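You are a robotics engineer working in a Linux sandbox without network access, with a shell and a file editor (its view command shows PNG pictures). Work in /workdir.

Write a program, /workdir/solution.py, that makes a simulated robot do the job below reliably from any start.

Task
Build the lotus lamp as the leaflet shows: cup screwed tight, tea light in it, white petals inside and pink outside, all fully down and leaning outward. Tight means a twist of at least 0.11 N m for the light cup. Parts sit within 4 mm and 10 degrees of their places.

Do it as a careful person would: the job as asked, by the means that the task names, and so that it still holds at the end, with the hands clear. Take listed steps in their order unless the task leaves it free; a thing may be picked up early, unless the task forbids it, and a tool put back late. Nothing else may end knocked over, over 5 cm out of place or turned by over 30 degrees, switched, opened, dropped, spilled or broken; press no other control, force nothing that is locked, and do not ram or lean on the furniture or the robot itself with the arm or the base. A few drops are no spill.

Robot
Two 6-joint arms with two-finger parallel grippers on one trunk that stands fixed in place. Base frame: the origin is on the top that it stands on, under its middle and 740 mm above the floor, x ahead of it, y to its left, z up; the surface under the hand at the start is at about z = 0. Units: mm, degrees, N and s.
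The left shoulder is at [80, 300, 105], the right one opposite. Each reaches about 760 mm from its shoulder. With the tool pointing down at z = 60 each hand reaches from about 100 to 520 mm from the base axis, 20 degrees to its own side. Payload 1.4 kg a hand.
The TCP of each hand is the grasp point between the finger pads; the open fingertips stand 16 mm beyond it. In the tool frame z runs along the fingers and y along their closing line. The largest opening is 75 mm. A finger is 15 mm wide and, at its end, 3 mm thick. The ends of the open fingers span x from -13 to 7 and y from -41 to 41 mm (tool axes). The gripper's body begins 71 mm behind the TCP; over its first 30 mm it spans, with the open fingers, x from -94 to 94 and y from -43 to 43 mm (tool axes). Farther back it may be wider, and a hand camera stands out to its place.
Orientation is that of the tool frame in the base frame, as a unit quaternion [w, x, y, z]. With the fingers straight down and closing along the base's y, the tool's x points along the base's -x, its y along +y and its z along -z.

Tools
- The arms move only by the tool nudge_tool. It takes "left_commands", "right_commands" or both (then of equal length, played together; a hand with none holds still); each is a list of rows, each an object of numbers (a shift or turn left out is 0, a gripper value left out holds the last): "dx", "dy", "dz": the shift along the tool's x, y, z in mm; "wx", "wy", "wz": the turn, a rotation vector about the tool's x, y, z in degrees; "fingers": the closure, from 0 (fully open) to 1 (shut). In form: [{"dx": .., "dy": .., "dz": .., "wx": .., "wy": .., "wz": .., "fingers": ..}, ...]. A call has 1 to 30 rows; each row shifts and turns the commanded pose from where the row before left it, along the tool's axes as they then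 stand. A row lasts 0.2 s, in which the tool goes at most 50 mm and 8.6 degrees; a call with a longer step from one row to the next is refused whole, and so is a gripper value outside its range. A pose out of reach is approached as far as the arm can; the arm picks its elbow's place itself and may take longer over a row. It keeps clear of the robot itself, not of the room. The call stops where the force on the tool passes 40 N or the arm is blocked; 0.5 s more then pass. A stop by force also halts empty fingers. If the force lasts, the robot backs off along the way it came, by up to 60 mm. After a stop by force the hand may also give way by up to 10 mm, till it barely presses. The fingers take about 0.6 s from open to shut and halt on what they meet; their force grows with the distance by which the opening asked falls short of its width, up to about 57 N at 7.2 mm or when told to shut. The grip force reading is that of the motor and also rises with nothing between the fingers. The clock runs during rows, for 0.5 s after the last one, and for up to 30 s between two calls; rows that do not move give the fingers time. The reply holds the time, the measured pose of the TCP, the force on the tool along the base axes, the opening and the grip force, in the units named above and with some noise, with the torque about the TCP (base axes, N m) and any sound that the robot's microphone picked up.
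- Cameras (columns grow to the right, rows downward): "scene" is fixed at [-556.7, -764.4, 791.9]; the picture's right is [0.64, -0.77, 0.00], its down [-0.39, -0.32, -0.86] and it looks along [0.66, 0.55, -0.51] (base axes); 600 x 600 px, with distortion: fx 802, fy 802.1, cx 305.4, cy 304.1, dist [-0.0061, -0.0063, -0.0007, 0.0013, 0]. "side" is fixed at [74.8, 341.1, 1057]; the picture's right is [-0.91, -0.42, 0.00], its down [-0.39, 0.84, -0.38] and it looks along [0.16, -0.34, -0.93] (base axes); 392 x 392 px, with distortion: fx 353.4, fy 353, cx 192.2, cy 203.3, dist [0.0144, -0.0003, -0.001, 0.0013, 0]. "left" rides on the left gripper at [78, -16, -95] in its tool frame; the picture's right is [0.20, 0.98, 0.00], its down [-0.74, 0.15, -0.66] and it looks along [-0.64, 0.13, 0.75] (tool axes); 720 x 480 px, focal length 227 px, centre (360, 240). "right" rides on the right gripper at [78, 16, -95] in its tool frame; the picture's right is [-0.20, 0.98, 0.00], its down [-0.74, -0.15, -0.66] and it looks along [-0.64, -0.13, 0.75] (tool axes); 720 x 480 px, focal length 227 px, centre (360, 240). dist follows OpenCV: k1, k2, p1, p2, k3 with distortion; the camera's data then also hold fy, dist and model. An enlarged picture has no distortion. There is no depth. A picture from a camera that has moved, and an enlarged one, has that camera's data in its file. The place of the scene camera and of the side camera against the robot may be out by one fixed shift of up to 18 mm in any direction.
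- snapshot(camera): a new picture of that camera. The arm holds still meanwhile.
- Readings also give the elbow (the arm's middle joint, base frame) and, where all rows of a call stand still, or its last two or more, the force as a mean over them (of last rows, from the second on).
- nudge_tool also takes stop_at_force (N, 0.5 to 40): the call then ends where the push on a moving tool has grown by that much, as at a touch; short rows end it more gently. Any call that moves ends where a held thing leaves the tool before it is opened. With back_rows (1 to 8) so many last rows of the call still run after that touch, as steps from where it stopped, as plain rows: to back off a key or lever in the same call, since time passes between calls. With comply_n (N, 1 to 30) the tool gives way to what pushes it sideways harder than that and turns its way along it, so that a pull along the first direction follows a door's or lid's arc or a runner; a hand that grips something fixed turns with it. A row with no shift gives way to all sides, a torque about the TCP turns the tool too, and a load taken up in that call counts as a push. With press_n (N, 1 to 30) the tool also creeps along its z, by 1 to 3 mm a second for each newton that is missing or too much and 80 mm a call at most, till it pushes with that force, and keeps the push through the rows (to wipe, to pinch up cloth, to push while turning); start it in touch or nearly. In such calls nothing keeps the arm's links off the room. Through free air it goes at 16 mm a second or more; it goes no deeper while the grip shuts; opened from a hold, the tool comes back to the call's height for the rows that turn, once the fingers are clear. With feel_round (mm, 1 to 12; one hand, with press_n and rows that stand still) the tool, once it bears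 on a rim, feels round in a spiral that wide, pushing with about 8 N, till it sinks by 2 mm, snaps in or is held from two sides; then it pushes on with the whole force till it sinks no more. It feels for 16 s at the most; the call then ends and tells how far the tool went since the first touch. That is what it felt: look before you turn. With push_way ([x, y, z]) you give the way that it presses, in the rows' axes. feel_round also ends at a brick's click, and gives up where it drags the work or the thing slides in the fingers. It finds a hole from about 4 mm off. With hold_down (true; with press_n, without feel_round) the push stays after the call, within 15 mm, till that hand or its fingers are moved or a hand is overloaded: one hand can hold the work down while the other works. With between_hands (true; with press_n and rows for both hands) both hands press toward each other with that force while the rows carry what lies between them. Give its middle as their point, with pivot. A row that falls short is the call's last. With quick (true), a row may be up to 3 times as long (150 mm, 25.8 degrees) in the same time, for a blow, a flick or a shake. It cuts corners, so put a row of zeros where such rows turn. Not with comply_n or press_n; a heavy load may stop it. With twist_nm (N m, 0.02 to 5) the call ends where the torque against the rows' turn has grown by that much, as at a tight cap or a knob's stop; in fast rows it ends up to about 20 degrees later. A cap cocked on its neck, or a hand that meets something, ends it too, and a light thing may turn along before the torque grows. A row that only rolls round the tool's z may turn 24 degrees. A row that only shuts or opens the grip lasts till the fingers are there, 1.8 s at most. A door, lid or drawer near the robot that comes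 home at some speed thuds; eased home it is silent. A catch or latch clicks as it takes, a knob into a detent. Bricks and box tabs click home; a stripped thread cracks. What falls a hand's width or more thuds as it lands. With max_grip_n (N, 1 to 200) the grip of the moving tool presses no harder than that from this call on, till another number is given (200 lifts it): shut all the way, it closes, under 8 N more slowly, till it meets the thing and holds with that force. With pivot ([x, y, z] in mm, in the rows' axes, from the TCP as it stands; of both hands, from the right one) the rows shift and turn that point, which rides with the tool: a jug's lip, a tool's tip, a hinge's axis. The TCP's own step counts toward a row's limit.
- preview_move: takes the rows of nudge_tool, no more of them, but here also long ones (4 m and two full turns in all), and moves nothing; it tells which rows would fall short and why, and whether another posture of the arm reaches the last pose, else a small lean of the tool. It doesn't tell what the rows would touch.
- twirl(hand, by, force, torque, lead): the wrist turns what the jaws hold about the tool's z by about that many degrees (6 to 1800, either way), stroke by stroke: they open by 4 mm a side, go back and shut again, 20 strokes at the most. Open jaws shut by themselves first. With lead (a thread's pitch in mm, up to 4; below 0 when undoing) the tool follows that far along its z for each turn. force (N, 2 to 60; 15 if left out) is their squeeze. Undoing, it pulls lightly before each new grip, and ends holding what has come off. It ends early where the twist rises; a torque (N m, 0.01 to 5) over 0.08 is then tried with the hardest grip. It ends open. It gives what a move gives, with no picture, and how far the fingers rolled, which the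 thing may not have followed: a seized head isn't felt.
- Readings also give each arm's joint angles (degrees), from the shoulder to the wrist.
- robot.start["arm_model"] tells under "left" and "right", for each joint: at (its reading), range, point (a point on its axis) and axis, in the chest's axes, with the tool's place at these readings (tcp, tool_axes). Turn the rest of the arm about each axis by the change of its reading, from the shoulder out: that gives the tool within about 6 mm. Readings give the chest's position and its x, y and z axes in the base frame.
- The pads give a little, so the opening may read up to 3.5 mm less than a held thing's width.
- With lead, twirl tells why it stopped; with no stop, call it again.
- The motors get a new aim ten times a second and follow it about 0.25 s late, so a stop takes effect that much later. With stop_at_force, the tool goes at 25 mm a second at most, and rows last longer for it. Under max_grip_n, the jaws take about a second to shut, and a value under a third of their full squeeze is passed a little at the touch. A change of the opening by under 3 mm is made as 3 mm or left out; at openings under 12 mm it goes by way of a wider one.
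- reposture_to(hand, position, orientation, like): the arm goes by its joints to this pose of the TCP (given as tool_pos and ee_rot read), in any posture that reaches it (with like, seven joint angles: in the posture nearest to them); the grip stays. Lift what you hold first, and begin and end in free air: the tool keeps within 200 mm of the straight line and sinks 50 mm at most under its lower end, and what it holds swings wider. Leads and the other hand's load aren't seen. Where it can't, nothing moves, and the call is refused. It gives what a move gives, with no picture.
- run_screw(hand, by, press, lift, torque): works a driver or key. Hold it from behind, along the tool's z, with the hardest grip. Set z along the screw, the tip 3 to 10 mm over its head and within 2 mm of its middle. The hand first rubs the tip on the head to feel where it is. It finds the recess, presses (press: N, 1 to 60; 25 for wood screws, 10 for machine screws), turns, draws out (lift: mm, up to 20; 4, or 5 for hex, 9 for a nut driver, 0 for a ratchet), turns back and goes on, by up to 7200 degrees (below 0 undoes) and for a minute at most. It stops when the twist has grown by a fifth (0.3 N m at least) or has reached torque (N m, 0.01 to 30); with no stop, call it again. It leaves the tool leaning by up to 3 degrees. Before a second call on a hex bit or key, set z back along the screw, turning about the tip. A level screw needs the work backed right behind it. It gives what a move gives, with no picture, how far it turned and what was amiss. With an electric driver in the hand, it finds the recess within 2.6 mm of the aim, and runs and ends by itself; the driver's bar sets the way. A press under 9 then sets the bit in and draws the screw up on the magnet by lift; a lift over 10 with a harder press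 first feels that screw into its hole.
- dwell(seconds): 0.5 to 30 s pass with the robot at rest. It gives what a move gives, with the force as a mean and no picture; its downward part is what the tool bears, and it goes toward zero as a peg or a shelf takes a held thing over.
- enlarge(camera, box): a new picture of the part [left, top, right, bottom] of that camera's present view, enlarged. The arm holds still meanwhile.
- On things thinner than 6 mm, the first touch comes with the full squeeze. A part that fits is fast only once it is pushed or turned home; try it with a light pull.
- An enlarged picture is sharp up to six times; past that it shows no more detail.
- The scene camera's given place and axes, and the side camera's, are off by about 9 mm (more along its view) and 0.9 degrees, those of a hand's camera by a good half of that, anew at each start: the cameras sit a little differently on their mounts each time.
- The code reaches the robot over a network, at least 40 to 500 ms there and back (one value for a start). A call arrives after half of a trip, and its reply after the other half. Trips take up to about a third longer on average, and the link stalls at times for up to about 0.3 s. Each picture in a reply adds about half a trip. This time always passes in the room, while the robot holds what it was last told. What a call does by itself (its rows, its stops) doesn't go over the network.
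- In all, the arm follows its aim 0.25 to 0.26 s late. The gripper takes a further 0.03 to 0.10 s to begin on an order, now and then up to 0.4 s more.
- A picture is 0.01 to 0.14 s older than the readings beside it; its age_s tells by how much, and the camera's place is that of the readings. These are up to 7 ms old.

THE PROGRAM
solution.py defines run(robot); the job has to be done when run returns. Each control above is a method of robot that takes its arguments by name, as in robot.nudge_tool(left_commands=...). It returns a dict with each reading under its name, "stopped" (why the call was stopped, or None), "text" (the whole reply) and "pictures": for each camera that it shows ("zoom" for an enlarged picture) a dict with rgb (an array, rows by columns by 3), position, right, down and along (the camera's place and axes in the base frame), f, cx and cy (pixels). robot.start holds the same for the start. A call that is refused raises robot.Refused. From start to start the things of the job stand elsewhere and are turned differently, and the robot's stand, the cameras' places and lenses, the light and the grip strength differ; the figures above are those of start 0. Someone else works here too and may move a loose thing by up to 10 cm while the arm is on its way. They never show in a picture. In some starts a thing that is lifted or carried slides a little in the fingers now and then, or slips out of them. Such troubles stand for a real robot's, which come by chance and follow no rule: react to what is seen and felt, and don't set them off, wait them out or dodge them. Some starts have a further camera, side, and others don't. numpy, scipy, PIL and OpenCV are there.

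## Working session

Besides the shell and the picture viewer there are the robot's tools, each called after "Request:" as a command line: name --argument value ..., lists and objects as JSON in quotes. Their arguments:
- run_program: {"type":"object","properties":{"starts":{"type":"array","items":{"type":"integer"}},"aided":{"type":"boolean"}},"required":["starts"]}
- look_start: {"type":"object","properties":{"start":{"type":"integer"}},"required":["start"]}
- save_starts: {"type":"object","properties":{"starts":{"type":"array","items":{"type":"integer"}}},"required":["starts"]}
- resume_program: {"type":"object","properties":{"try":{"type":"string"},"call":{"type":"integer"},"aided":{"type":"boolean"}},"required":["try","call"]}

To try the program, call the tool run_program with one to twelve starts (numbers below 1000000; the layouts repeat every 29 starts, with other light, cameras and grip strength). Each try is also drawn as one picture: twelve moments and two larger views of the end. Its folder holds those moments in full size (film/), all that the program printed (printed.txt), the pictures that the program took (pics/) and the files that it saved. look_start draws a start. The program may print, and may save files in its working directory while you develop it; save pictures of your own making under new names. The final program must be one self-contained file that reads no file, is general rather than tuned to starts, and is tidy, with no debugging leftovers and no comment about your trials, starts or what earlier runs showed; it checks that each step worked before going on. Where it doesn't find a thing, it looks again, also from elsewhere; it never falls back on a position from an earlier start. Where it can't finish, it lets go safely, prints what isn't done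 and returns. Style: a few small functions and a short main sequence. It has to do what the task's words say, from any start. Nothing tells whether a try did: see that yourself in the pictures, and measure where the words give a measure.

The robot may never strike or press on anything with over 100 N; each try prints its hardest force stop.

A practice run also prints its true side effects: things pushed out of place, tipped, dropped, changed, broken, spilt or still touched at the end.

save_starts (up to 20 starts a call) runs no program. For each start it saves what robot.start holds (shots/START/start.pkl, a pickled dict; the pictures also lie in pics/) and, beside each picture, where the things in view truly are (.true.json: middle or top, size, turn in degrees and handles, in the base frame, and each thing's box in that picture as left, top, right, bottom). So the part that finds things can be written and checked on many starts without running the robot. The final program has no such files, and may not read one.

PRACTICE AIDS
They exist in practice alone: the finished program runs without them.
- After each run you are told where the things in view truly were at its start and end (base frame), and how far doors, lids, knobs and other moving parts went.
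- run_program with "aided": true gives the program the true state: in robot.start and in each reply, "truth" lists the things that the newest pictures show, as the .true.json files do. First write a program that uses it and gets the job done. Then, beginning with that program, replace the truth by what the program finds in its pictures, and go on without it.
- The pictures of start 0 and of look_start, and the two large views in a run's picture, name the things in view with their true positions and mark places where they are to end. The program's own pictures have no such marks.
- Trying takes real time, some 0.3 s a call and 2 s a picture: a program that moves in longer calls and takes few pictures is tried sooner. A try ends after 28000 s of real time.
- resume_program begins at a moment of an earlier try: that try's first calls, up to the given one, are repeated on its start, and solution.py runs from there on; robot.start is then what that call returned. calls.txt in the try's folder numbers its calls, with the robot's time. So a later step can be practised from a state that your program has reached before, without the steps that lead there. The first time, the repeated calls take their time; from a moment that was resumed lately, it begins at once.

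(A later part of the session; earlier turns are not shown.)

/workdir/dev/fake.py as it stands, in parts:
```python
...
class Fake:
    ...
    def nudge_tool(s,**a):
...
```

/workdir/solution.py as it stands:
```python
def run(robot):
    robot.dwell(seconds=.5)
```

```bash
cd /workdir; cat src/h_grips.py src/i_hands.py src/j_lamp.py
```

```text
# ---------------------------------------------------------------- ways to hold a part

TIP = 16.
PLAY = {'wall': (2, .3, 2, .7, 2, .7), 'tab edges': (2.5, .4, 2.5, 1.5, 6, 2), 'tab faces': (2.5, .4, 2.5, 1, 6, 1),
        'blade edges': (2.5, .7, 2.5, 4, 8, 4), 'blade faces': (2.5, .5, 2.5, 1.5, 6, 1.5)}


@dataclass(eq=False)
class Grip:
    name: str
    pose: np.ndarray    # of the tool in the part's frame
    width: float
    opening: float      # to come and go with
    cost: float


def grips_at(name, frame, width, spare, depths, angles, cost=0.):
    """Grips that close along the frame's y, on its origin, from these directions and so deep."""
    return [Grip(name, frame @ turn('y', angle) @ turn('z', flip) @ shift(2 - depth / 3, 0, depth - TIP) @ shift(x=-1.5),
                 width, min(width + spare, 75), cost + 4 / depth)
            for angle in angles for flip in (0, 180) for depth in depths]


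@functools.cache
def grips_of(part):
    if part is CUP or part is LIGHT:
        width, height = (45.6, 22.) if part is CUP else (38., 19.)
        return [grip for around in range(0, 180, 15) for lean in (0, -12, 12, -24, 24)
                for grip in grips_at('wall', turn('z', around) @ shift(z=height), width, 14, [6.], [180 + lean], abs(lean) / 6)]
    around, across = np.arange(0, 360, 10.), turn('z', 90)
    grips = grips_at('tab edges', shift(z=12) @ across, 18., 12, (2., 4., 7.), around)
    grips += grips_at('tab faces', shift(z=11), 6., 14, [7.], around)
    grips += grips_at('blade edges', shift(*part.waist) @ across, part.width, 12, (3.5, 9.), around, 1.5)
    for half in (-1, 1):
        face = part.knee @ turn('z', -half * part.FOLD) @ shift(half * .27 * part.width, 0, .56 * part.length)
        grips += grips_at('blade faces', face, part.THICK, 14, [8.], around)
    skin = cKDTree(part.skin)

    def roomy(grip):
        centres, radii = gripper_balls(1, [grip.width + 1, grip.opening, grip.opening])
        return (skin.query(apply(grip.pose @ shift(z=[0, -10, -25]), centres))[0] - radii).min() > -.3

    return [grip for grip in grips if roomy(grip)]


def reach(cell, arm, grips, stations, enough=1.):
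    """For each grip: the least clearance over stations of (part's pose, mm drawn back, opening beyond the
    grip's width or None for all it needs), and the least distance from the arm's limits."""
    poses, widths, openings = [np.array([getattr(grip, key) for grip in grips]) for key in ('pose', 'width', 'opening')]
    solved = [arm.solve(pose @ poses @ shift(z=-back)) for pose, back, _ in stations]
    spare = np.min([spare for _, spare in solved], 0)
    gaps = np.where(spare > 2.5, 99., -99.)
    for (q, _), (_, _, wider) in zip(solved, stations):
        left = gaps > enough
        if left.any():
            width = openings if wider is None else widths + wider
            gaps[left] = np.minimum(gaps[left], cell.clearance(arm, q[left], width[left], laden=False, alone=True))
    return gaps, spare


def options(cell, arm, grips, stations, enough):
    """The grips that work at these stations, each with a cost."""
    gaps, spare = reach(cell, arm, grips, stations, enough)
    costs = np.exp(-np.minimum(gaps.clip(-3), 9) / 2) * 3 + 8 / spare.clip(1)
    return {grip: grip.cost + cost for grip, gap, cost in zip(grips, gaps, costs) if gap > enough}


def picks(cell, arm, part, pose, enough=.3):
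    stations = [(pose, back, None) for back in (0, 15, 45)] + [(shift(z=up) @ pose, 0, 0) for up in (15, 35)]
    return options(cell, arm, grips_of(part), stations, enough)


def placings(cell, arm, part, pose, grips, above, enough=1.):
    stations = [(pose, back, 8) for back in (0, 12, 30)] + [(shift(z=up) @ pose, 0, 0) for up in (above / 2, above)]
    return options(cell, arm, grips, stations, enough)


@functools.cache
def room_between(side, giver, taker):
    """The gap between two grippers on one part, while one comes and the other goes."""
    (first, first_radii), (second, second_radii) = gripper_balls(side, giver.opening), gripper_balls(-side, taker.opening)
    return min((cdist(apply(giver.pose @ shift(z=-gone), first), apply(taker.pose @ shift(z=-coming), second))
                - first_radii[:, None] - second_radii).min() for gone, coming in ((0, 0), (25, 0), (0, 25)))


MEETINGS = shift(*RNG.uniform((200, -110, 150), (400, 110, 330), (5000, 3)).T) @ motion(
    np.c_[np.zeros((5000, 3)), Rotation.random(5000, RNG).as_rotvec(degrees=True)])


def meeting(cell, giver, given, taker, taken):
    """A pose of the part in free air at which both arms can hold it, or None."""
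    poses, spares = MEETINGS, np.full(len(MEETINGS), 30.)
    for arm, grip, back in ((giver, given, 0), (taker, taken, 0), (giver, given, 45), (taker, taken, 45)):
        spares = np.minimum(spares, arm.solve(poses @ grip.pose @ shift(z=-back))[1])
        poses, spares = poses[spares > 8], spares[spares > 8]
    for pose in poses[np.argsort(-spares)[:12]]:
        q = [arm.solve(pose @ grip.pose @ shift(z=[0, -45]))[0] for arm, grip in ((giver, given), (taker, taken))]
        (first, first_radii), (second, second_radii) = giver.balls(q[0][0], 40), taker.balls(q[1][0], 40)
        gaps = cdist(first, second) - first_radii[:, None] - second_radii
        if min(gaps[90:].min(), gaps[:, 90:].min()) > 25 and all(
                cell.clearance(arm, angles, 60, laden=False, alone=True).min() > 20 for arm, angles in zip((giver, taker), q)):
            return pose
    return None


# ---------------------------------------------------------------- measuring, taking and passing parts

FINGERTIPS, PADS = np.array([0, 0, TIP]), np.array([0, 0, TIP - 5])
APPROACH = 45.
GENTLE, FIRM = 12., 22.     # grip forces: a petal bears the first from two hands at once


@dataclass(eq=False)
class Thing:
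    part: Part
    pose: np.ndarray


def plain_behind(eyes, points):
    """For each eye and point: whether the point is seen against the table, not the leaflet or the room."""
    rays = points - eyes[:, None]
    ground = points + rays * (points[:, 2] / np.maximum(-rays[..., 2], 1e-3))[..., None]
    return (ground[..., 0] > -50) & (ground[..., 0] < 580) & (abs(ground[..., 1]) < 700)


def close_views(cell, arm, points, radius, count=2, elevation=30., known=()):
    """Enlarged pictures that best tell where these points are, beyond what the `known` views tell."""
    def gains(eyes, seen):
        rays = target - eyes
        across = np.eye(3) - unit(rays)[:, :, None] * unit(rays)[:, None]
        return across * (seen ** 2 / (.3 + norm(rays) / 500) ** 2)[:, None, None]

    target, points = points.mean(0), points[::len(points) // 20 + 1]
    q = np.vstack([cell.viewpoints(arm, target, near, far, elevation)[0] for near, far in ((130, 230), (230, 420))])
    eyes = arm.camera(q)[:, :3, 3]
    gain = gains(eyes, (cell.visible(arm, eyes, points) * (.3 + .7 * plain_behind(eyes, points))).mean(1))
    views, told = [], np.eye(3) / 4 + sum(gains(view.pose[None, :3, 3], .5)[0] for view in known)
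    for _ in range(min(count, len(q))):
        best = (np.linalg.slogdet(told + gain)[1] - norm((q - arm.q) * LEVERS) / 800).argmax()
        told, gain[best] = told + gain[best], 0
        cell.travel(arm, q[best])
        views.append(cell.look(arm, target, radius))
        views[-1].slack = 1.2
    return views


def sure(found):
    return found.share > .6 and found.count > 30


def measure(cell, arm, part, pose, doubt=(6, 6, 6, 8, 8, 8)):
    """The part's pose from two close looks, and these."""
    views = close_views(cell, arm, apply(pose, part.balls), norm(part.skin - part.centre).max() + 18)
    found = fit(part, pose, views, doubt)
    if not sure(found):
        raise Trouble('the %s is not where it was' % part.name)
    return found.pose, views


def play(arm, more=(1.5, 1.5, 1.5, .5, .5, .5)):
    """Covariance of the pose of the part in the hand: it may shift and turn between the pads."""
    tool = arm.tool()
    lever = apply(tool @ arm.hold, arm.load.centre) - apply(tool, PADS)
    slopes = np.kron(np.eye(2), tool[:3, :3])
    slopes[:3, 3:] = np.radians(np.cross(tool[:3, :3].T, lever)).T
    return (slopes * np.square(PLAY[arm.grip.name])) @ slopes.T + np.diag(np.square(more))


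def seize(cell, arm, part, pose, grip, views, force):
    """From the approach pose: looks once more, moves in and shuts the fingers on the part."""
    view = cell.look(arm, apply(pose, part.centre), norm(part.skin - part.centre).max() + 10)
    if plain_behind(view.pose[None, :3, 3], apply(pose, part.balls)).mean() > .7:
        view.slack = .4
        pose = fit(part, pose, views + [view], (3, 3, 3, 2, 2, 2), (4, 3, 2, 1.2, 1)).pose
    cell.slide(arm, pose @ grip.pose @ shift(z=-10), 12)
    cell.slide(arm, pose @ grip.pose, 4)
    cell.settle(arm, FINGERTIPS, 1.2)
    cell.shut(arm, force)
    if not -4.5 < arm.width - grip.width < 2.5:
        raise Trouble('the fingers missed the %s' % part.name)
    pads = shift(*PADS)
    slid = twist(inv(arm.tool() @ pads) @ pose @ grip.pose @ pads) * [1, 0, 1, 0, 1, 0]
    arm.load, arm.grip, arm.hold = part, grip, pads @ motion(slid) @ inv(grip.pose @ pads)


def chains(cell, part, pose, places, above):
    """Ways to bring the part to one of the places, the best first: each is the place and a list of (arm, grip)."""
    first = {arm: picks(cell, arm, part, pose) for arm in cell.arms}
    last = {arm: {} for arm in cell.arms}
    for arm, (key, place) in itertools.product(cell.arms, places.items()):
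        for grip, cost in placings(cell, arm, part, place, grips_of(part), above).items():
            last[arm][grip] = min(last[arm].get(grip, (99, key)), (cost, key))
    ways = []
    for arm in cell.arms:
        other = cell.other(arm)
        for grip, cost in sorted(first[arm].items(), key=lambda item: item[1])[:40]:
            if grip in last[arm]:
                ways.append((cost + last[arm][grip][0], last[arm][grip][1], [(arm, grip)]))
            ways += [(cost + more + 3, key, [(arm, grip), (other, taken)])
                     for taken, (more, key) in sorted(last[other].items(), key=lambda item: item[1])[:60]]
    for cost, key, steps in sorted(ways, key=lambda way: way[0]):
        if len(steps) == 1:
            yield cost, key, steps, None
        elif room_between(steps[0][0].side, steps[0][1], steps[1][1]) > 4:
            place = meeting(cell, *steps[0], *steps[1])
            if place is not None:
                yield cost, key, steps, place


def pick_up(cell, arm, thing, grip, views):
    cell.travel(arm, arm.solve(thing.pose @ grip.pose @ shift(z=-APPROACH))[0], grip.opening)
    cell.put(thing, None)
    seize(cell, arm, thing.part, thing.pose, grip, views, GENTLE)
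    cell.slide(arm, shift(z=35) @ arm.tool(arm.goal()), 12)


def let_go(cell, arm, opening, back=APPROACH):
    cell.open_to(arm, opening)
    arm.load = None
    cell.slide(arm, arm.tool(arm.goal()) @ shift(z=-back), 15)


def hand_over(cell, giver, taker, taken, place):
    part = giver.load
    cell.park(taker)
    cell.travel(giver, giver.solve(place @ giver.grip.pose)[0])
    pose, views = measure(cell, taker, part, giver.tool() @ giver.hold, play(giver, (2, 2, 2, 1, 1, 1)))
    giver.hold = inv(giver.tool()) @ pose
    cell.travel(taker, taker.solve(pose @ taken.pose @ shift(z=-APPROACH))[0], taken.opening)
    seize(cell, taker, part, pose, taken, views, GENTLE)
    let_go(cell, giver, giver.grip.opening)


# ---------------------------------------------------------------- building the lamp

def anchor(view, base):
    """Shifts the picture's camera so that it shows the base where it is taken to be. Tells whether that worked."""
    view.slack = .01
    found = fit(BASE, base, [view], (2, 2, 2, .3, .3, .5), (4, 3, 2, 1.2, 1, 1))
    view.place(base @ inv(found.pose) @ view.pose)
    view.slack = .2
    return found


def sight_load(cell, arm, base, points):
    """Measures the part in the hand against the base, with both cameras."""
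    part, pose = arm.load, arm.tool() @ arm.hold
    views = [cell.look(arm, points.mean(0), 85)]
    views += close_views(cell, cell.other(arm), points, 85, 2, 22)
    founds = [anchor(view, base) for view in views]
    found = fit(part, pose, views, play(arm))
    arm.hold = inv(arm.tool()) @ found.pose
    return found, views, founds
```

```bash
cd /workdir; cat src/e_calibrate.py; cat dev/load.py dev/hooks.py dev/aid.py dev/ov.py
```

```text
# ---------------------------------------------------------------- finding the base, calibrating the arms

def base_place(view, near, within):
    """Where a picture shows a yellow disc in a green ring, within that distance of `near`."""
    steps = np.arange(-within - 76, within + 77, 3.)
    radius = np.hypot(*np.meshgrid(*[np.arange(-75, 76, 3.)] * 2))
    disc, ring = [(zone / zone.sum()).astype(np.float32) for zone in ((radius > 26) & (radius < 47), (radius > 52) & (radius < 72))]
    top, tier = [view.colours(grid(near[0] + steps, near[1] + steps, [z])).reshape(len(steps), -1) for z in (YELLOW_TOP, GREEN_TOP)]
    score = sum(cv2.matchTemplate(image.astype(np.float32), kernel, cv2.TM_CCORR) for image, kernel in (
        (1. * (top == YELLOW) - (top == GREEN) - np.isin(top, (TABLE, WOOD)), disc),
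        (1. * (tier == GREEN) - .5 * (tier == YELLOW) - np.isin(tier, (TABLE, WOOD)), ring)))
    i, j = np.unravel_index(score.argmax(), score.shape)
    return shift(near[0] + steps[i + 25], near[1] + steps[j + 25]) if score.max() > .35 else None


def base_turn(view, pose):
    """The pose turned, by 36 degrees at most, so that its slots lie on the dark places."""
    poses = pose @ turn('z', np.arange(-36, 36.))
    inside, beside = [view.field('light', view.project(apply(poses, apply(BASE.slots, spots).reshape(-1, 3))))
                      for spots in (grid((-6, 6), (-1.5, 1.5), [0]), grid((-14, 14), (-1.5, 1.5), [0]))]
    return poses[np.nansum(beside - inside, 1).argmax()]


def sight_base(view, guess, within):
    """The base's pose in one picture, or None. It is sought within that distance of the guess."""
    def sure(found):
        return found.share > .72 and found.count > 70

    found = fit(BASE, guess, [view], (3, 3, 3, 1, 1, 2), (3, 2, 1.2, 1, 1))
    place = None if sure(found) and within < 20 else base_place(view, guess[:2, 3], within)
    if place is not None:
        pose = fit(DRUM, place @ turn('z', twist(guess)[5]), [view], (15, 15, 15, 3, 3, 1), (10, 7, 4, 2)).pose
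        for reaches in ((4, 3), (4, 3, 2, 1.2, 1, 1)):
            found = fit(BASE, base_turn(view, pose), [view], (15, 15, 15, 5, 5, 15), reaches)
            pose = found.pose
    return found if sure(found) else None


@dataclass
class Sighting:
    """The base as one arm's camera saw it."""
    arm: Arm
    q: np.ndarray
    seen: np.ndarray
    weight: np.ndarray

    @classmethod
    def of(cls, view, found):
        spread = 4 * found.spread + np.diag([.3, .3, .3, .08, .08, .08]) ** 2
        return cls(view.arm, view.q, view.inverse @ found.pose @ shift(*BASE.centre), inv(np.linalg.cholesky(spread)))


def adjust(arms, sightings, moved_at=None):
    """The arms' errors and the base's last pose that explain the sightings best, and the misfit of each.
    If `moved_at` is given, the base was moved just before that sighting."""
    count = len(Arm.DOUBT)
    q, seen, weights = [np.array([getattr(s, key) for s in sightings]) for key in ('q', 'seen', 'weight')]
    later = np.arange(len(sightings)) >= (moved_at or 0)

    def tops(x):
        poses = np.zeros((len(sightings), 4, 4))
        for arm, errors in zip(arms, x[:-6].reshape(2, count)):
            own = np.array([s.arm is arm for s in sightings])
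            poses[own] = arm.camera(q[own], errors) @ seen[own]
        return poses

    def misfits(x):
        poses, (east, north, yaw) = tops(x), np.where(later[:, None], x[-3:], x[-6:-3]).T
        turned = twist(poses @ turn('z', -yaw))
        turned[:, 5] = (turned[:, 5] + 36) % 72 - 36
        off = (weights @ (turned - np.c_[east, north, np.full(len(q), YELLOW_TOP), np.zeros((len(q), 3))])[..., None])[..., 0]
        return np.r_[off.ravel(), x[:-6] / np.tile(Arm.DOUBT, 2)]

    x = np.r_[arms[0].errors, arms[1].errors, np.zeros(6)]
    x[-6:] = twist(tops(x)[[0, -1]])[:, [0, 1, 5]].ravel()
    result = least_squares(misfits, x, x_scale='jac', ftol=1e-4)
    errors, (east, north, yaw) = result.x[:-6].reshape(2, count), result.x[-3:]
    return result.cost, errors, shift(east, north) @ turn('z', yaw), norm(result.fun[:6 * len(q)].reshape(-1, 6))
import glob as _g, os as _o
for _f in sorted(_g.glob('/workdir/src/*.py')): exec(compile(open(_f).read(),_f,'exec'))
np.set_printoptions(suppress=True,linewidth=200,precision=2)
import pickle,sys,time
PAL=np.array([(0,0,0),(160,80,30),(160,80,255),(255,255,255),(120,120,120),(0,255,255),(0,160,0),(40,90,140),(0,0,160)],np.uint8)
def overlay(view,rgb,items=(),labels=False):
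    im=(PAL[view.labels] if labels else rgb[...,::-1]).copy()
    if not labels: im[view.labels==HIDDEN]=im[view.labels==HIDDEN]//2+np.array([0,0,50],np.uint8)
    for shape,pose in items:
        for c,P,n in shape.edges(view,pose):
            if not len(P): continue
            miss,ok,vis=view.match(c,P,n,1.)
            for p,m,o in zip(view.project(P),miss,ok):
                if abs(p).max()<3000: cv2.circle(im,tuple((p*16).astype(int)),20,(0,255,0) if o and abs(m)<.6 else (0,0,255),-1,cv2.LINE_AA,4)
    return im
def tile(ims,cols,w,out='/workdir/dev/v.png'):
    ims=[cv2.resize(i,(w,int(i.shape[0]*w/i.shape[1])),interpolation=cv2.INTER_AREA) for i in ims]
    h=max(i.shape[0] for i in ims); ims=[np.pad(i,((0,h-i.shape[0]),(0,0),(0,0))) for i in ims]
    while len(ims)%cols: ims.append(ims[0]*0)
    cv2.imwrite(out,np.vstack([np.hstack(ims[i:i+cols]) for i in range(0,len(ims),cols)]))
def truepose(t):
    n=t['name']
    if n=='lotus base': return BASE,shift(*t['centre'][:2])@turn('z',t['yaw']-18)
    if n=='light cup': return CUP,shift(*t['centre'])@shift(z=-14)
    if n=='battery tea light': return LIGHT,shift(*t['centre'])@shift(z=-22.5)
    if n!='lotus petal': return None,None
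    k=PINK if t['size'][0]>50 else WHITE; V=np.vstack([c for _,c in k.solids]); c=(V.max(0)+V.min(0))/2
    return k,shift(*t['centre'])@turn('z',t['yaw'])@turn('x',(1 if t['tilt']>85 else -1)*t['tilt'])@shift(*-c)
# development hooks: log of calls, overlays
import load,re
from load import *
class Log:
    def __init__(s,robot): s.r=robot; s.start=robot.start; s.Refused=robot.Refused; s.truth=robot.start.get('truth'); s.f=open('log.txt','w'); s.n=0; s.looks=0; s.rgb=None; s.known={}
    def say(s,*a): print(*a,file=s.f,flush=True)
    def __getattr__(s,k):
        def call(**a):
            r=getattr(s.r,k)(**a); s.n+=1; s.last=r
            if r.get('truth'): s.truth=r['truth']
            if k in('snapshot','enlarge'): s.pic=list(r['pictures'].values())[0]; s.rgb=s.pic['rgb']
            else:
                h='left' if 'left_commands' in a or a.get('hand')=='left' else 'right'
                s.say(f"#{s.n} t={r['time']} {k} {h} n={len(a.get(h+'_commands',()))}",{x:y for x,y in a.items() if 'commands' not in x} or '',r[h+'_tool_pos'],'F',r[h+'_contact_force'],'M',r[h+'_moment'],'w',r[h+'_width'],r[h+'_finger_force'],'STOP '+str(r['stopped']) if r['stopped'] else '')
                extra=[l for l in r['text'].split('\n') if not re.match(r'(left|right)_[a-z_ ]*:|time:|chest',l) and 'joints allow' not in l]
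                if extra: s.say('    |',' | '.join(extra)[:600])
            return r
        return call
_look=Cell.look
def look(cell,arm,*a,**k):
    v=_look(cell,arm,*a,**k); v.rgb=cell.robot.rgb; v.n=cell.robot.n; v.R=cell.robot
    cell.robot.looks+=1
    with open('views.pkl','ab') as f: pickle.dump(dict(n=v.n,k=cell.robot.looks,arm=arm.name,pic={x:y for x,y in cell.robot.pic.items() if x!='rgb'},truth=cell.robot.truth,
        arms=[{x:getattr(b,x) for x in('reading','q','width','errors','table_tone','hold')} for b in cell.arms]),f)
    return v
Cell.look=look
_follow=Cell.follow
def follow(cell,arm,path,**k):
    r=_follow(cell,arm,path,**k); T=arm.shoulder@chain(np.array(path[-1]))[-1]
    cell.robot.say('    lag',arm.reading[:3,3]-T[:3,3],twist(arm.reading@inv(T))[3:],'q',arm.q.round(0)); return r
Cell.follow=follow
def snap(view,items,name=''):
    cv2.imwrite(f'o{view.n:03d}{name}.jpg',overlay(view,view.rgb,items))

_fit=load.fit
SNAP=[True]
def fit(shape,pose,views,*a,**k):
    f=_fit(shape,pose,views,*a,**k)
    R=getattr(views[-1],'R',None)
    if R is not None and shape is not DRUM:
        R.say('    fit',getattr(shape,'name','base'),[v.n for v in views],'moved',twist(inv(pose@shift(*shape.centre))@f.pose@shift(*shape.centre)),'share %.2f n %d'%(f.share,f.count),'shifts',norm(f.shifts).round(1))
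        if SNAP[0] and shape is not BASE:
            for v,d in zip(views,f.shifts): snap(v,[(shape,shift(*d)@f.pose)])
    return f
load.fit=fit
def replay(run,which=None):
    """yields views of a run"""
    import glob
    files=[f for f in sorted(glob.glob(run+'/pics/*.png'),key=lambda f:int(f.split('/')[-1].split('_')[0])) if '/000_' not in f]
    st=pickle.load(open('/workdir/shots/0/start.pkl','rb')); f=open(run+'/views.pkl','rb')
    while True:
        try: d=pickle.load(f)
        except EOFError: return
        if which is not None and d['n'] not in which: continue
        class R:
            start=st; n=d['n']
            def snapshot(s,camera): return dict(pictures={camera:s.pic})
        r=R(); r.pic=dict(d['pic'],rgb=cv2.imread(files[d['k']-1])[...,::-1].copy()); c=Cell(r)
        for a,x in zip(c.arms,d['arms']): a.__dict__.update(x)
        v=_look(c,c.arms[d['arm']=='right']); v.rgb=r.pic['rgb']; v.n=d['n']; v.truth=d['truth']; v.cell=c
        yield v
# development: checkpoints and a world made from the truth
from hooks import *
import copyreg,os,json
def _part(n): return {p.name:p for p in (WHITE,PINK,CUP,LIGHT,DRUM)}[n]
for _c in (Part,Petal): copyreg.pickle(_c,lambda p:(_part,(p.name,)))
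def _obj(cls,d):
    o=getattr(load,cls).__new__(getattr(load,cls)); o.__dict__.update(d); return o
for _n in ('Arm','Grip','Thing','Fit'):
    if hasattr(load,_n): copyreg.pickle(getattr(load,_n),lambda o:(_obj,(type(o).__name__,o.__dict__)))
START=int(os.getcwd().split('start')[-1]) if 'start' in os.getcwd() else 0
def save(cell,name,**extra):
    d={k:v for k,v in cell.__dict__.items() if k not in('robot','tree')}
    pickle.dump((d,cell.robot.n,cell.robot.known,extra),open(f'/workdir/dev/ck/{START}_{name}.pkl','wb'))
    print('checkpoint',name,'call',cell.robot.n); cell.robot.say('CHECKPOINT',name,cell.robot.n)
def restore(robot,name):
    d,n,known,extra=pickle.load(open(f'/workdir/dev/ck/{START}_{name}.pkl','rb'))
    cell=Cell.__new__(Cell); cell.__dict__.update(d); cell.robot=Log(robot); cell.robot.n=n; cell.robot.known=known; cell.put('mast',Cell.MAST)
    for a in cell.arms: a.read(robot.start)
    return cell,extra
def layout(s):
    th={}
    for f in _g.glob(f'/workdir/shots/{s%29}/pics/*.true.json'):
        for t in json.load(open(f))['things']: th[(t['name'],tuple(t['centre']))]=t
    return list(th.values())
import glob as _g
def frame_map(base,truth):
    B=truepose([t for t in truth if t['name']=='lotus base'][0])[1]
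    return min((base@turn('z',72*k)@inv(B) for k in range(5)),key=lambda G:abs(twist(G)[5]))
def boxpts(t,G):
    w,h,z=t['size']; n=lambda v:int(v/5)+2
    P=np.vstack([grid(np.linspace(-w/2,w/2,n(w)),np.linspace(-h/2,h/2,n(h)),[z/2]),grid(np.linspace(-w/2,w/2,n(w)),[-h/2,h/2],np.linspace(-z/2,z/2,n(z))),grid([-w/2,w/2],np.linspace(-h/2,h/2,n(h)),np.linspace(-z/2,z/2,n(z)))])
    return apply(G@shift(*t['centre'])@turn('z',t['yaw']),P)
def brief(R,*names):
    return [(t['name'][-5:],t['centre'],t['yaw'],t['tilt']) for t in R.truth if any(n in t['name'] for n in names)]
def rel(R,seat,G=None):
    """true pose of the petal nearest to a seat, in the true seat's frame"""
    R.snapshot(camera='side') if 'side' in R.cams else R.snapshot(camera='scene')
    B=[truepose(t)[1] for t in R.truth if t['name']=='lotus base']
    c=[t for t in R.truth if t['name']=='lotus petal']
    if not c or not B: return None
    t=min(c,key=lambda t:norm(np.array(t['centre'])-seat[:3,3]-[0,0,50])); part,P=truepose(t)
    S=B[0]@part.slots@shift(z=-SLOT_DEPTH); S=S[norm(S[:,:3,3]-seat[:3,3]).argmin()]
    V=np.vstack([c for _,c in part.solids]); c=(V.max(0)+V.min(0))/2
    return 'centre off',(apply(inv(S),np.array(t['centre']))-c).round(1).tolist(),'yaw',round((t['yaw']-twist(S)[5]+180)%360-180),'tilt',t['tilt']
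Log.cams=('side',)
import sys,glob; sys.path.insert(0,'/workdir/dev')
from load import *
run=glob.glob('/workdir/runs/'+sys.argv[1]+'*')[0]
fs=sorted(glob.glob(run+'/o*.jpg'))
if len(sys.argv)>2 and sys.argv[2]!='all':
    a,b=map(int,sys.argv[2].split('-')); fs=[f for f in fs if a<=int(f.split('/')[-1][1:4])<=b]
cols=int(sys.argv[3]) if len(sys.argv)>3 else 3
ims=[cv2.imread(f) for f in fs]
for i,f in zip(ims,fs): cv2.putText(i,f.split('/')[-1][1:-4],(8,40),0,1.2,(255,255,0),2)
tile(ims,cols,1500//cols); print(len(fs))
```

```bash
cd /workdir; ls runs | tail -30; ls dev/ck; ls runs/028_start0 | head -30; tail -70 runs/028_start0/calls.txt | cut -c1-220; cat dev/fake.py; cat dev/t9.py
```

```text
006_start27
007_start10
007_start19
007_start4
008_start0
008_start12
008_start5
009_start0
009_start5
010_start13
010_start3
011_start0
012_start0
013_start0
014_start0
015_start0
016_start0
017_start0
018_start0
019_start0
020_start0
021_start0
022_start0
023_start0
024_start0
025_start0
026_start0
027_start0
028_start0
029_start0
0_cal.pkl
0_hover.pkl
0_light.pkl
0_one.pkl
0_over.pkl
0_scr.pkl
0_scr2.pkl
calls.txt
film
film.png
log.txt
o183.jpg
o185.jpg
o188.jpg
o198.jpg
o200.jpg
o213.jpg
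o215.jpg
o217.jpg
pics
printed.txt
solution.py
views.pkl
168 302.3 s nudge_tool
169 302.4 s snapshot
170 303.5 s nudge_tool
171 303.6 s snapshot
172 304.6 s nudge_tool
173 304.7 s snapshot
174 305.8 s nudge_tool
175 305.9 s snapshot
176 306.8 s nudge_tool
177 306.9 s snapshot
178 308.0 s nudge_tool
179 309.2 s nudge_tool
180 309.3 s snapshot
181 312.6 s nudge_tool
182 319.2 s nudge_tool
183 319.3 s enlarge
184 322.8 s nudge_tool
185 322.9 s enlarge
186 324.8 s nudge_tool
187 328.4 s nudge_tool
188 328.6 s enlarge
189 329.9 s nudge_tool
190 331.1 s nudge_tool
191 331.9 s nudge_tool
192 332.7 s nudge_tool
193 333.6 s nudge_tool
194 335.5 s nudge_tool
195 336.7 s nudge_tool
196 340.9 s nudge_tool
197 344.1 s nudge_tool
198 344.2 s enlarge
199 345.9 s nudge_tool
200 346.1 s enlarge
201 348.7 s nudge_tool
202 355.0 s nudge_tool
203 355.1 s enlarge
204 356.4 s nudge_tool
205 357.6 s nudge_tool
206 359.7 s nudge_tool
207 360.7 s nudge_tool
208 362.1 s nudge_tool
209 363.4 s nudge_tool
210 366.3 s nudge_tool
211 370.0 s nudge_tool
212 371.2 s nudge_tool
213 371.3 s enlarge
214 374.4 s nudge_tool
215 374.5 s enlarge
216 377.4 s nudge_tool
217 377.5 s enlarge
218 377.8 s snapshot
219 378.9 s nudge_tool
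220 379.0 s snapshot
221 379.9 s nudge_tool
222 380.0 s snapshot
223 381.1 s nudge_tool
224 381.2 s snapshot
225 382.2 s nudge_tool
226 382.4 s snapshot
227 383.4 s nudge_tool
228 383.5 s snapshot
229 384.6 s nudge_tool
230 384.7 s snapshot
231 385.6 s nudge_tool
232 385.7 s snapshot
233 386.6 s nudge_tool
234 386.7 s snapshot
235 387.8 s nudge_tool
236 389.0 s nudge_tool
237 389.1 s snapshot
from load import *
class Fake:
    """kinematics only"""
    Refused=ValueError
    def __init__(s,n):
        s.start=pickle.load(open(f'/workdir/shots/{n}/start.pkl','rb')); s.T={}; s.w={}; s.t=0; s.n=0
        for h in('left','right'): s.T[h]=Arm(h,s.start).reading; s.w[h]=75.
    def reply(s):
        r=dict(stopped=None,time=s.t,text='')
        for h,T in s.T.items():
            r[h+'_tool_pos']=T[:3,3].copy(); r[h+'_ee_rot']=np.roll(Rotation.from_matrix(T[:3,:3]).as_quat(),1); r[h+'_width']=s.w[h]; r[h+'_contact_force']=[0,0,0]
        return r
    def nudge_tool(s,**a):
        s.n+=1
        for h in s.T:
            rows=a.get(h+'_commands',()); assert len(rows)<=30
            for r in rows:
                x=np.array([r.get(k,0.) for k in('dx','dy','dz','wx','wy','wz')]); assert norm(x[:3])<=50 and norm(x[3:])<=8.6,x
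                s.T[h]=s.T[h]@motion(x); s.t+=.2
                if 'fingers' in r: s.w[h]=75*(1-r['fingers'])
        s.t+=.5
        return s.reply()
import sys; sys.path.insert(0,'dev')
from aid import *
from fake import Fake
cell,X=restore(Fake(0),'cal'); base=X['base']
for k,part,pose in X['things']:
    if part in(CUP,LIGHT): cell.put(k,None); continue
cell.put('cup',apply(base@shift(z=53),CUP.skin)); cell.put('light',apply(base@shift(z=69),LIGHT.skin))
for k,part,pose in X['things']:
    if part in(CUP,LIGHT): continue
    cell.put(k,None); t=time.time()
    places={i:base@s@shift(z=-SLOT_DEPTH) for i,s in enumerate(part.slots)}
    print(k,part.name,pose[:3,3].round(0))
    for c,key,steps,pl in itertools.islice(chains(cell,part,pose,places,45),2):
        print('   ',round(c,1),key,[(a.name,g.name,g.pose[:3,2].round(1)) for a,g in steps],None if pl is None else pl[:3,3].round(0))
    print('   t',round(time.time()-t,1)); cell.put(k,apply(pose,part.skin))
```

```bash
cd /workdir; cat runs/028_start0/solution.py; cut -c1-260 runs/028_start0/log.txt | grep -v '^    lag' | head -80; cat runs/028_start0/printed.txt
```

```text
import sys
sys.path.insert(0,'/workdir/dev')
from aid import *
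def run(robot):
    cell,X=restore(robot,'light'); R=cell.robot; base=X['base']; G=X['G']; things=X['things']
    L,Rt=cell.arms; cell.park(L)
    t=min(things,key=lambda t:norm(t.pose[:2,3]-(442,-354))); things.remove(t); part=t.part
    t.pose,views=measure(cell,Rt,part,t.pose); cell.put(t,None)
    places={i:base@s@shift(z=-SLOT_DEPTH) for i,s in enumerate(part.slots)}
    c,key,steps,pl=next(chains(cell,part,t.pose,places,45)); print(c,key,[(a.name,g.name) for a,g in steps])
    cell.put(t,apply(t.pose,part.skin))
    pick_up(cell,steps[0][0],t,steps[0][1],views)
    hand_over(cell,steps[0][0],*steps[1],pl)
    arm,grip=steps[-1]; seat=places[key]; cell.shut(arm,FIRM)
    cell.park(cell.other(arm))
    at=lambda z: shift(z=z)@seat@inv(arm.hold)
    cell.travel(arm,arm.solve(at(45))[0]); cell.slide(arm,at(27),6)
    tab=apply(seat,grid((-9,0,9),(-3,3),(21,30,45)))
    f,views,fs=sight_load(cell,arm,base,tab); print('rel',twist(inv(seat)@f.pose),f.share,rel(R,seat))
    save(cell,'hover',base=base,G=G,things=things,seat=seat,who=arm.name)
    for z in (24,21,17,12,6,0,-3,-6):
        cell.slide(arm,at(z),3); print(z,twist(inv(seat)@arm.tool()@arm.hold).round(1),arm.force,*rel(R,seat))
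    let_go(cell,arm,grip.width+8,35); print(rel(R,seat))
    cell.put(key,apply(seat,part.skin))
    save(cell,'one',base=base,G=G,things=things,used=[(part,key)])
#181 t=312.6 nudge_tool left n=13  [242.4, 485.3, 232.2] F [1.6, 0.1, 0.0] M [0.07, -0.02, 0.02] w 49.7 0.0 
#182 t=319.2 nudge_tool right n=27  [432.4, -386.3, 66.8] F [-5.0, -1.9, -0.7] M [0.04, -0.04, 0.06] w 74.9 0.1 
#184 t=322.8 nudge_tool right n=13  [454.3, -303.3, 68.4] F [4.3, 2.0, 0.3] M [-0.05, 0.03, -0.03] w 74.9 0.0 
    fit white petal [183, 185] moved [-0.32  1.83 -2.94 -0.12  0.5  -0.2 ] share 0.89 n 206 shifts [0.4 0.5]
#186 t=324.8 nudge_tool right n=1  [454.1, -302.2, 68.4] F [-0.1, -0.4, -0.2] M [-0.03, 0.0, -0.02] w 30.2 0.0 
#187 t=328.4 nudge_tool right n=15  [410.6, -360.2, 61.2] F [4.3, -1.0, 0.1] M [-0.06, 0.08, 0.01] w 30.2 0.2 
    fit white petal [183, 185, 188] moved [ 0.96 -0.68  0.92  0.52 -0.07  0.19] share 0.91 n 318 shifts [1.  1.9 0.3]
#189 t=329.9 nudge_tool right n=3  [427.2, -356.7, 32.4] F [-0.2, -0.1, 0.9] M [-0.02, 0.02, 0.02] w 30.2 0.0 
#190 t=331.1 nudge_tool right n=3  [431.7, -355.7, 22.8] F [-0.8, -0.8, 1.2] M [0.04, 0.06, 0.03] w 30.2 0.1 
#191 t=331.9 nudge_tool right n=1  [431.5, -355.9, 22.8] F [2.8, -0.8, -0.1] M [0.06, 0.05, 0.03] w 30.2 0.0 
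#192 t=332.7 nudge_tool right n=1  [432.3, -355.7, 25.0] F [-0.6, 0.4, -1.7] M [0.01, -0.04, 0.04] w 30.2 0.1 
#193 t=333.6 nudge_tool right n=1  [431.1, -356.4, 24.7] F [0.6, 0.7, 0.0] M [-0.01, 0.01, -0.04] w 30.2 0.0 
#194 t=335.5 nudge_tool right n=1 {'max_grip_n': 12.0} [430.6, -356.2, 24.4] F [1.7, -0.1, -0.6] M [-0.02, 0.01, -0.03] w 16.9 13.3 
#195 t=336.7 nudge_tool right n=3  [430.3, -356.7, 58.5] F [0.9, 0.6, -3.1] M [-0.02, -0.03, -0.02] w 16.9 13.9 
#196 t=340.9 nudge_tool right n=17  [360.2, -32.6, 183.4] F [2.8, 2.6, 2.2] M [-0.05, -0.02, -0.03] w 16.9 13.1 
#197 t=344.1 nudge_tool left n=12  [395.2, 32.2, 212.8] F [-4.0, 0.8, -4.1] M [0.03, -0.1, -0.05] w 49.7 0.0 
#199 t=345.9 nudge_tool left n=5  [348.4, 40.1, 199.8] F [4.4, -1.0, 1.6] M [0.09, -0.05, -0.03] w 49.7 0.0 
    fit white petal [198, 200] moved [ 0.86 -2.45 -0.64  0.52  0.66  0.18] share 0.94 n 161 shifts [1.5 1.2]
#201 t=348.7 nudge_tool left n=1  [348.6, 39.6, 201.4] F [0.6, -0.7, 0.6] M [0.01, 0.0, -0.02] w 19.8 0.1 
#202 t=355.0 nudge_tool left n=28  [283.8, 4.0, 187.1] F [0.2, -0.7, 0.8] M [0.01, 0.04, -0.06] w 19.8 0.0 
#204 t=356.4 nudge_tool left n=3  [318.5, -1.8, 185.4] F [-1.8, 2.0, -0.4] M [0.05, 0.05, 0.05] w 19.8 0.0 
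#205 t=357.6 nudge_tool left n=3  [327.5, -4.7, 185.3] F [-1.7, 2.6, 0.1] M [0.02, 0.0, -0.03] w 19.8 0.0 
#206 t=359.7 nudge_tool left n=1 {'max_grip_n': 12.0} [328.2, -5.3, 186.7] F [0.6, 0.1, -0.4] M [-0.05, -0.07, -0.09] w 5.0 12.3 
#207 t=360.7 nudge_tool right n=1  [359.7, -33.0, 183.2] F [0.0, 0.1, -0.4] M [0.01, 0.01, 0.0] w 29.9 0.1 
#208 t=362.1 nudge_tool right n=4  [348.3, -48.0, 221.5] F [1.1, 1.6, -1.3] M [0.03, -0.05, -0.02] w 29.9 0.1 
#209 t=363.4 nudge_tool left n=1 {'max_grip_n': 22.0} [328.6, -5.0, 186.1] F [-0.6, -1.2, -0.2] M [-0.04, 0.02, 0.0] w 4.7 21.9 
#210 t=366.3 nudge_tool right n=11  [246.1, -483.9, 231.3] F [2.3, -1.7, 1.8] M [0.01, 0.0, -0.04] w 29.9 0.0 
#211 t=370.0 nudge_tool left n=15  [347.5, -9.2, 150.3] F [-0.7, -0.7, 0.7] M [-0.01, 0.03, 0.05] w 4.7 21.4 
#212 t=371.2 nudge_tool left n=3  [346.8, -8.3, 130.8] F [0.6, 0.9, 0.8] M [0.01, 0.05, -0.01] w 4.7 22.0 
#214 t=374.4 nudge_tool right n=11  [331.8, -91.0, 107.4] F [-0.9, -0.1, 1.3] M [-0.04, 0.05, -0.01] w 29.9 0.2 
#216 t=377.4 nudge_tool right n=11  [345.9, -78.5, 155.1] F [-4.1, 0.8, -1.5] M [-0.04, -0.03, -0.04] w 29.9 0.1 
    fit base [213] moved [-0.93 -1.26 -0.19 -0.05 -0.09  0.15] share 0.72 n 196 shifts [0.]
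    fit base [215] moved [-0.81 -1.78 -0.71 -0.03  0.08 -0.05] share 0.83 n 221 shifts [0.]
    fit base [217] moved [-1.24 -1.38  0.15 -0.07  0.05 -0.13] share 0.76 n 198 shifts [0.]
    fit white petal [213, 215, 217] moved [-1.03  0.74  1.44 -2.26  0.18 -2.01] share 0.44 n 99 shifts [0.1 0.1 0.2]
CHECKPOINT hover 218
#219 t=378.9 nudge_tool left n=2  [347.8, -7.1, 125.0] F [-0.1, 0.1, 2.1] M [0.01, 0.03, -0.06] w 4.7 21.6 
#221 t=379.9 nudge_tool left n=1  [348.0, -6.7, 122.4] F [-0.9, 0.3, 2.2] M [0.03, 0.0, 0.02] w 4.7 20.8 
#223 t=381.1 nudge_tool left n=2  [348.9, -7.5, 118.2] F [-1.3, 0.8, 1.6] M [0.06, -0.01, 0.0] w 4.7 21.5 
#225 t=382.2 nudge_tool left n=2  [348.6, -6.9, 113.2] F [-0.5, 0.0, 1.2] M [0.03, -0.02, 0.0] w 4.7 21.7 
#227 t=383.4 nudge_tool left n=2  [347.9, -7.5, 107.0] F [0.5, 1.3, 1.2] M [0.07, 0.02, 0.01] w 4.7 21.4 
#229 t=384.6 nudge_tool left n=2  [348.6, -7.5, 101.6] F [-1.0, -0.2, 2.7] M [0.06, 0.01, -0.02] w 4.7 21.2 
#231 t=385.6 nudge_tool left n=1  [348.5, -8.0, 100.7] F [-2.5, 2.1, 8.8] M [0.14, 0.08, -0.04] w 4.7 21.1 
#233 t=386.6 nudge_tool left n=1  [348.9, -9.0, 100.2] F [-3.6, 3.9, 10.5] M [0.17, 0.07, 0.0] w 4.7 22.0 
#235 t=387.8 nudge_tool left n=1  [349.1, -7.3, 95.5] F [-0.7, 0.2, 0.8] M [0.05, -0.02, -0.02] w 13.7 0.2 
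#236 t=389.0 nudge_tool left n=3  [334.5, 11.2, 118.3] F [1.4, -3.5, 0.0] M [-0.04, -0.04, 0.01] w 13.7 0.1 
CHECKPOINT one 237
5.343789844583014 3 [('right', 'tab edges'), ('left', 'blade faces')]
rel [-0.59 -0.02 30.68 -2.11  0.5  -1.39] 0.4439461883408072 ('centre off', [-1.4, 0.4, 28.3], 'yaw', 2, 'tilt', 1)
checkpoint hover call 218
24 [ 0.2  0.  25.7 -0.5  0.2  0.1] [-0.1  0.1  2.1] centre off [-0.7, -0.3, 24.3] yaw 3 tilt 2
21 [ 0.4 -0.4 23.1 -0.5  0.2  0.1] [-0.9  0.3  2.2] centre off [-0.7, -0.3, 21.3] yaw 3 tilt 2
17 [-0.8 -0.6 18.9 -0.4  0.2  0.2] [-1.3  0.8  1.6] centre off [-2.1, -0.4, 17.3] yaw 3 tilt 2
12 [-0.1 -0.8 13.9 -0.4  0.2  0.2] [-0.5  0.   1.2] centre off [-1.3, -1.1, 12.3] yaw 3 tilt 2
6 [-0.1 -0.   7.8 -0.5  0.2  0.1] [0.5 1.3 1.2] centre off [-1.3, -1.1, 6.3] yaw 3 tilt 2
0 [-0.6 -0.5  2.4 -0.3  0.2  0.2] [-1.  -0.2  2.7] centre off [-1.3, -1.1, 0.3] yaw 3 tilt 2
-3 [-1.  -0.1  1.6 -0.4  0.3  0.1] [-2.5  2.1  8.8] centre off [-2.1, -0.4, 0.3] yaw 3 tilt 2
-6 [-2.5  0.1  1.2 -0.4  0.7  0.2] [-3.6  3.9 10.5] centre off [-2.7, -1.2, 0.3] yaw 4 tilt 2
('centre off', [-0.2, 1.9, -0.7], 'yaw', 3, 'tilt', 3)
checkpoint one call 237
```

```bash
cd /workdir; for r in 020 021 022 023 024 025 026 027; do echo == $r; tail -12 runs/${r}_start0/solution.py | cut -c1-200; grep -v '^    lag' runs/${r}_start0/log.txt | tail -8 | cut -c1-220; done; cat log.txt | head
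```

```text
== 020
    pick_up(cell,steps[0][0],t,steps[0][1],views,25)
    hand_over(cell,*steps[0],*steps[1],pl,40)
    arm,grip=steps[-1]; seat=places[key]
    cell.park(cell.other(arm))
    at=lambda z: shift(z=z)@seat@inv(arm.hold)
    cell.travel(arm,arm.solve(at(45))[0]); cell.slide(arm,at(27),6)
    tab=apply(seat,grid((-9,0,9),(-3,3),(21,30,45)))
    f,views,fs=sight_load(cell,arm,base,tab); print('rel',twist(inv(seat)@f.pose),f.share,near(R,seat[:3,3]))
    save(cell,'hover',base=base,G=G,things=things,seat=seat,grip=grip,name=arm.name)
    for z in (24,21,17,12,6,0,-3,-6):
        cell.slide(arm,at(z),3); print(z,twist(inv(seat)@arm.tool()@arm.hold),arm.force,near(R,seat[:3,3]))
    let_go(cell,arm,grip.width+8,35); print(near(R,seat[:3,3]))
#210 t=367.0 nudge_tool left n=16  [348.6, -7.0, 144.1] F [-2.9, 3.3, -2.5] M [-0.03, 0.05, -0.02] w 4.7 34.4 
#211 t=368.2 nudge_tool left n=3  [349.0, -7.6, 128.2] F [1.3, -1.0, 1.5] M [0.04, 0.03, 0.05] w 4.7 34.8 
#213 t=372.0 nudge_tool right n=14  [319.5, -77.4, 93.1] F [1.3, -0.1, 0.9] M [-0.04, -0.03, 0.06] w 29.5 0.1 
#215 t=376.2 nudge_tool right n=16  [292.0, -43.0, 69.8] F [-2.8, -1.7, -0.8] M [0.05, 0.03, 0.01] w 29.5 0.0 
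    fit base [212] moved [-1.39 -1.65 -0.11 -0.05 -0.1   0.06] share 0.69 n 190
    fit base [214] moved [-1.33 -0.74  0.08  0.07 -0.   -0.03] share 0.92 n 227
    fit base [216] moved [-0.54 -2.62 -0.16 -0.02 -0.02 -0.23] share 0.79 n 209
    fit white petal [216, 214, 212] moved [ 2.03 -2.13  2.63 -2.12  0.71 -5.84] share 0.50 n 93
== 021
def run(robot):
    print(robot.dwell(seconds=.5)['text'][-400:])
== 022
def run(robot):
    def show(r): print(r['left_width'],r['left_finger_force'],r['left_contact_force'],r['right_contact_force'],[l for l in r['text'].split('\n') if not l.startswith(('left_','right_','chest','time'))]
    show(robot.nudge_tool(left_commands=[{'fingers':1.}],max_grip_n=20))
    show(robot.dwell(seconds=1))
== 023
def run(robot):
    def show(r): print(r['left_width'],r['left_finger_force'],r['left_tool_pos'],r['left_contact_force'],r['right_contact_force'],[l for l in r['text'].split('\n') if not l.startswith(('left','right_'
    show(robot.nudge_tool(left_commands=[{'fingers':1-12.5/75}],max_grip_n=200))
    show(robot.nudge_tool(left_commands=[{'fingers':1-4./75}]))
    show(robot.dwell(seconds=1))
== 024
def run(robot):
    def show(r): print(r['left_width'],r['left_finger_force'],r['left_tool_pos'],r['left_contact_force'],r['right_contact_force'],[l for l in r['text'].split('\n') if not l.startswith(('left','right_'
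    show(robot.nudge_tool(left_commands=[{'fingers':1-12.5/75}],max_grip_n=200))
    show(robot.nudge_tool(left_commands=[{'fingers':1-1.3/75}]))
    show(robot.dwell(seconds=1))
== 025
def run(robot):
    def show(r): print(r['left_width'],r['left_finger_force'],r['left_tool_pos'],r['left_contact_force'],r['right_contact_force'],[l for l in r['text'].split('\n') if not l.startswith(('left','right_'
    show(robot.nudge_tool(left_commands=[{'fingers':1-12.5/75}],max_grip_n=200))
    show(robot.nudge_tool(left_commands=[{'fingers':1-2.4/75}]))
    show(robot.dwell(seconds=1))
== 026
def run(robot):
    def show(r): print(r['left_width'],r['left_finger_force'],r['right_finger_force'],r['left_tool_pos'],r['left_contact_force'],r['right_contact_force'],[l for l in r['text'].split('\n') if not l.sta
    show(robot.nudge_tool(left_commands=[{'fingers':1}],max_grip_n=11))
    show(robot.dwell(seconds=1))
    show(robot.nudge_tool(right_commands=[{'fingers':.6}]))
    show(robot.nudge_tool(left_commands=[{'fingers':1}],max_grip_n=20))
    show(robot.dwell(seconds=1))
== 027
def run(robot):
    def show(r): print(r['left_width'],r['left_finger_force'],r['right_finger_force'],r['left_tool_pos'],r['left_contact_force'],r['right_contact_force'],[l for l in r['text'].split('\n') if not l.sta
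    show(robot.nudge_tool(left_commands=[{'fingers':1}],max_grip_n=11))
    show(robot.dwell(seconds=1))
    show(robot.nudge_tool(right_commands=[{'fingers':.6}]))
    show(robot.nudge_tool(left_commands=[{'fingers':1}],max_grip_n=33))
    show(robot.dwell(seconds=1))grep: runs/021_start0/log.txt: No such file or directory
grep: runs/022_start0/log.txt: No such file or directory
grep: runs/023_start0/log.txt: No such file or directory
grep: runs/024_start0/log.txt: No such file or directory
grep: runs/025_start0/log.txt: No such file or directory
grep: runs/026_start0/log.txt: No such file or directory
grep: runs/027_start0/log.txt: No such file or directory
```

```bash
cd /workdir; cat > solution.py <<'E'
def run(robot):
    def show(r): print(r['left_width'],r['left_finger_force'],r['right_width'],r['right_finger_force'],r['left_tool_pos'],r['left_contact_force'],r['left_moment'],r['right_contact_force'],r['right_moment'])
    show(robot.dwell(seconds=.5))
    show(robot.nudge_tool(left_commands=[{'fingers':1}],max_grip_n=12))
    show(robot.dwell(seconds=1))
E
```

```text
(no output)
```

Request:
resume_program --try "028_start0" --call 205

```text
start 0: the program ran to its end; ended at 362 s after 3 calls; force stops 0; side effects: lo inner2 broken; lo inner2 is still touched; picture: runs/030_start0/film.png
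truly, at the start (base frame, mm): lotus base middle [387.0, 7.0, 32.0], turned 94.0 degrees; lotus petal middle [273.0, 288.0, 24.0], turned -112.0 degrees; lotus petal middle [301.0, 412.0, 4.0], turned 36.0 degrees; lotus petal middle [165.0, -50.0, 4.0], turned -142.0 degrees; lotus petal middle [499.0, 151.0, 4.0], turned 177.0 degrees; lotus petal middle [349.0, 134.0, 23.0], turned -2.0 degrees; lotus petal middle [531.0, -272.0, 4.0], turned -66.0 degrees; lotus petal middle [104.0, -152.0, 11.0], turned 57.0 degrees; lotus petal middle [401.0, -358.0, 11.0], turned -80.0 degrees; lotus petal middle [206.0, -285.0, 4.0], turned 92.0 degrees; lotus petal middle [206.0, -148.0, 11.0], turned -162.0 degrees; battery tea light middle [248.0, 9.0, 23.0], turned -107.0 degrees; light cup middle [195.0, 187.0, 14.0], turned -120.0 degrees; petal rack middle [347.0, 225.0, 14.0], turned -90.0 degrees; petal rack middle [347.0, -225.0, 14.0], turned -90.0 degrees; tail feather middle [407.0, -457.0, 10.0], turned -2.0 degrees
truly, at the end (base frame, mm): lotus base middle [387.0, 8.0, 32.0], turned 93.0 degrees; lotus petal middle [273.0, 288.0, 24.0], turned -112.0 degrees; lotus petal middle [301.0, 412.0, 4.0], turned 36.0 degrees; lotus petal middle [165.0, -50.0, 4.0], turned -142.0 degrees; lotus petal middle [499.0, 151.0, 4.0], turned 177.0 degrees; lotus petal middle [348.0, 134.0, 23.0], turned -2.0 degrees; lotus petal middle [531.0, -272.0, 4.0], turned -66.0 degrees; lotus petal middle [104.0, -152.0, 11.0], turned 57.0 degrees; lotus petal middle [347.0, -15.0, 188.0], turned -157.0 degrees; lotus petal middle [206.0, -285.0, 4.0], turned 92.0 degrees; lotus petal middle [206.0, -148.0, 11.0], turned -162.0 degrees; battery tea light middle [386.0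, 8.0, 92.0], turned -103.0 degrees; light cup middle [387.0, 8.0, 67.0], turned 149.0 degrees; petal rack middle [347.0, -225.0, 14.0], turned -90.0 degrees; leaflet middle [646.0, 0.0, 133.0], turned -90.0 degrees; petal rack middle [347.0, 225.0, 14.0], turned -90.0 degrees
19.8 0.1 16.9 13.7 [327.8, -4.8, 185.3] [-1.1, 2.0, 0.1] [0.03, 0.02, 0.02] [1.4, -0.1, 0.3] [-0.02, 0.0, 0.01]
5.0 11.9 16.9 13.0 [328.3, -5.2, 186.5] [-0.2, 0.0, 0.2] [-0.04, -0.03, -0.07] [1.2, -1.1, 0.7] [-0.01, 0.01, 0.05]
5.0 11.9 16.9 13.0 [328.3, -5.2, 186.5] [0.0, -0.4, 0.1] [0.01, -0.04, -0.02] [1.0, 0.6, -0.1] [-0.03, 0.04, 0.04]
```

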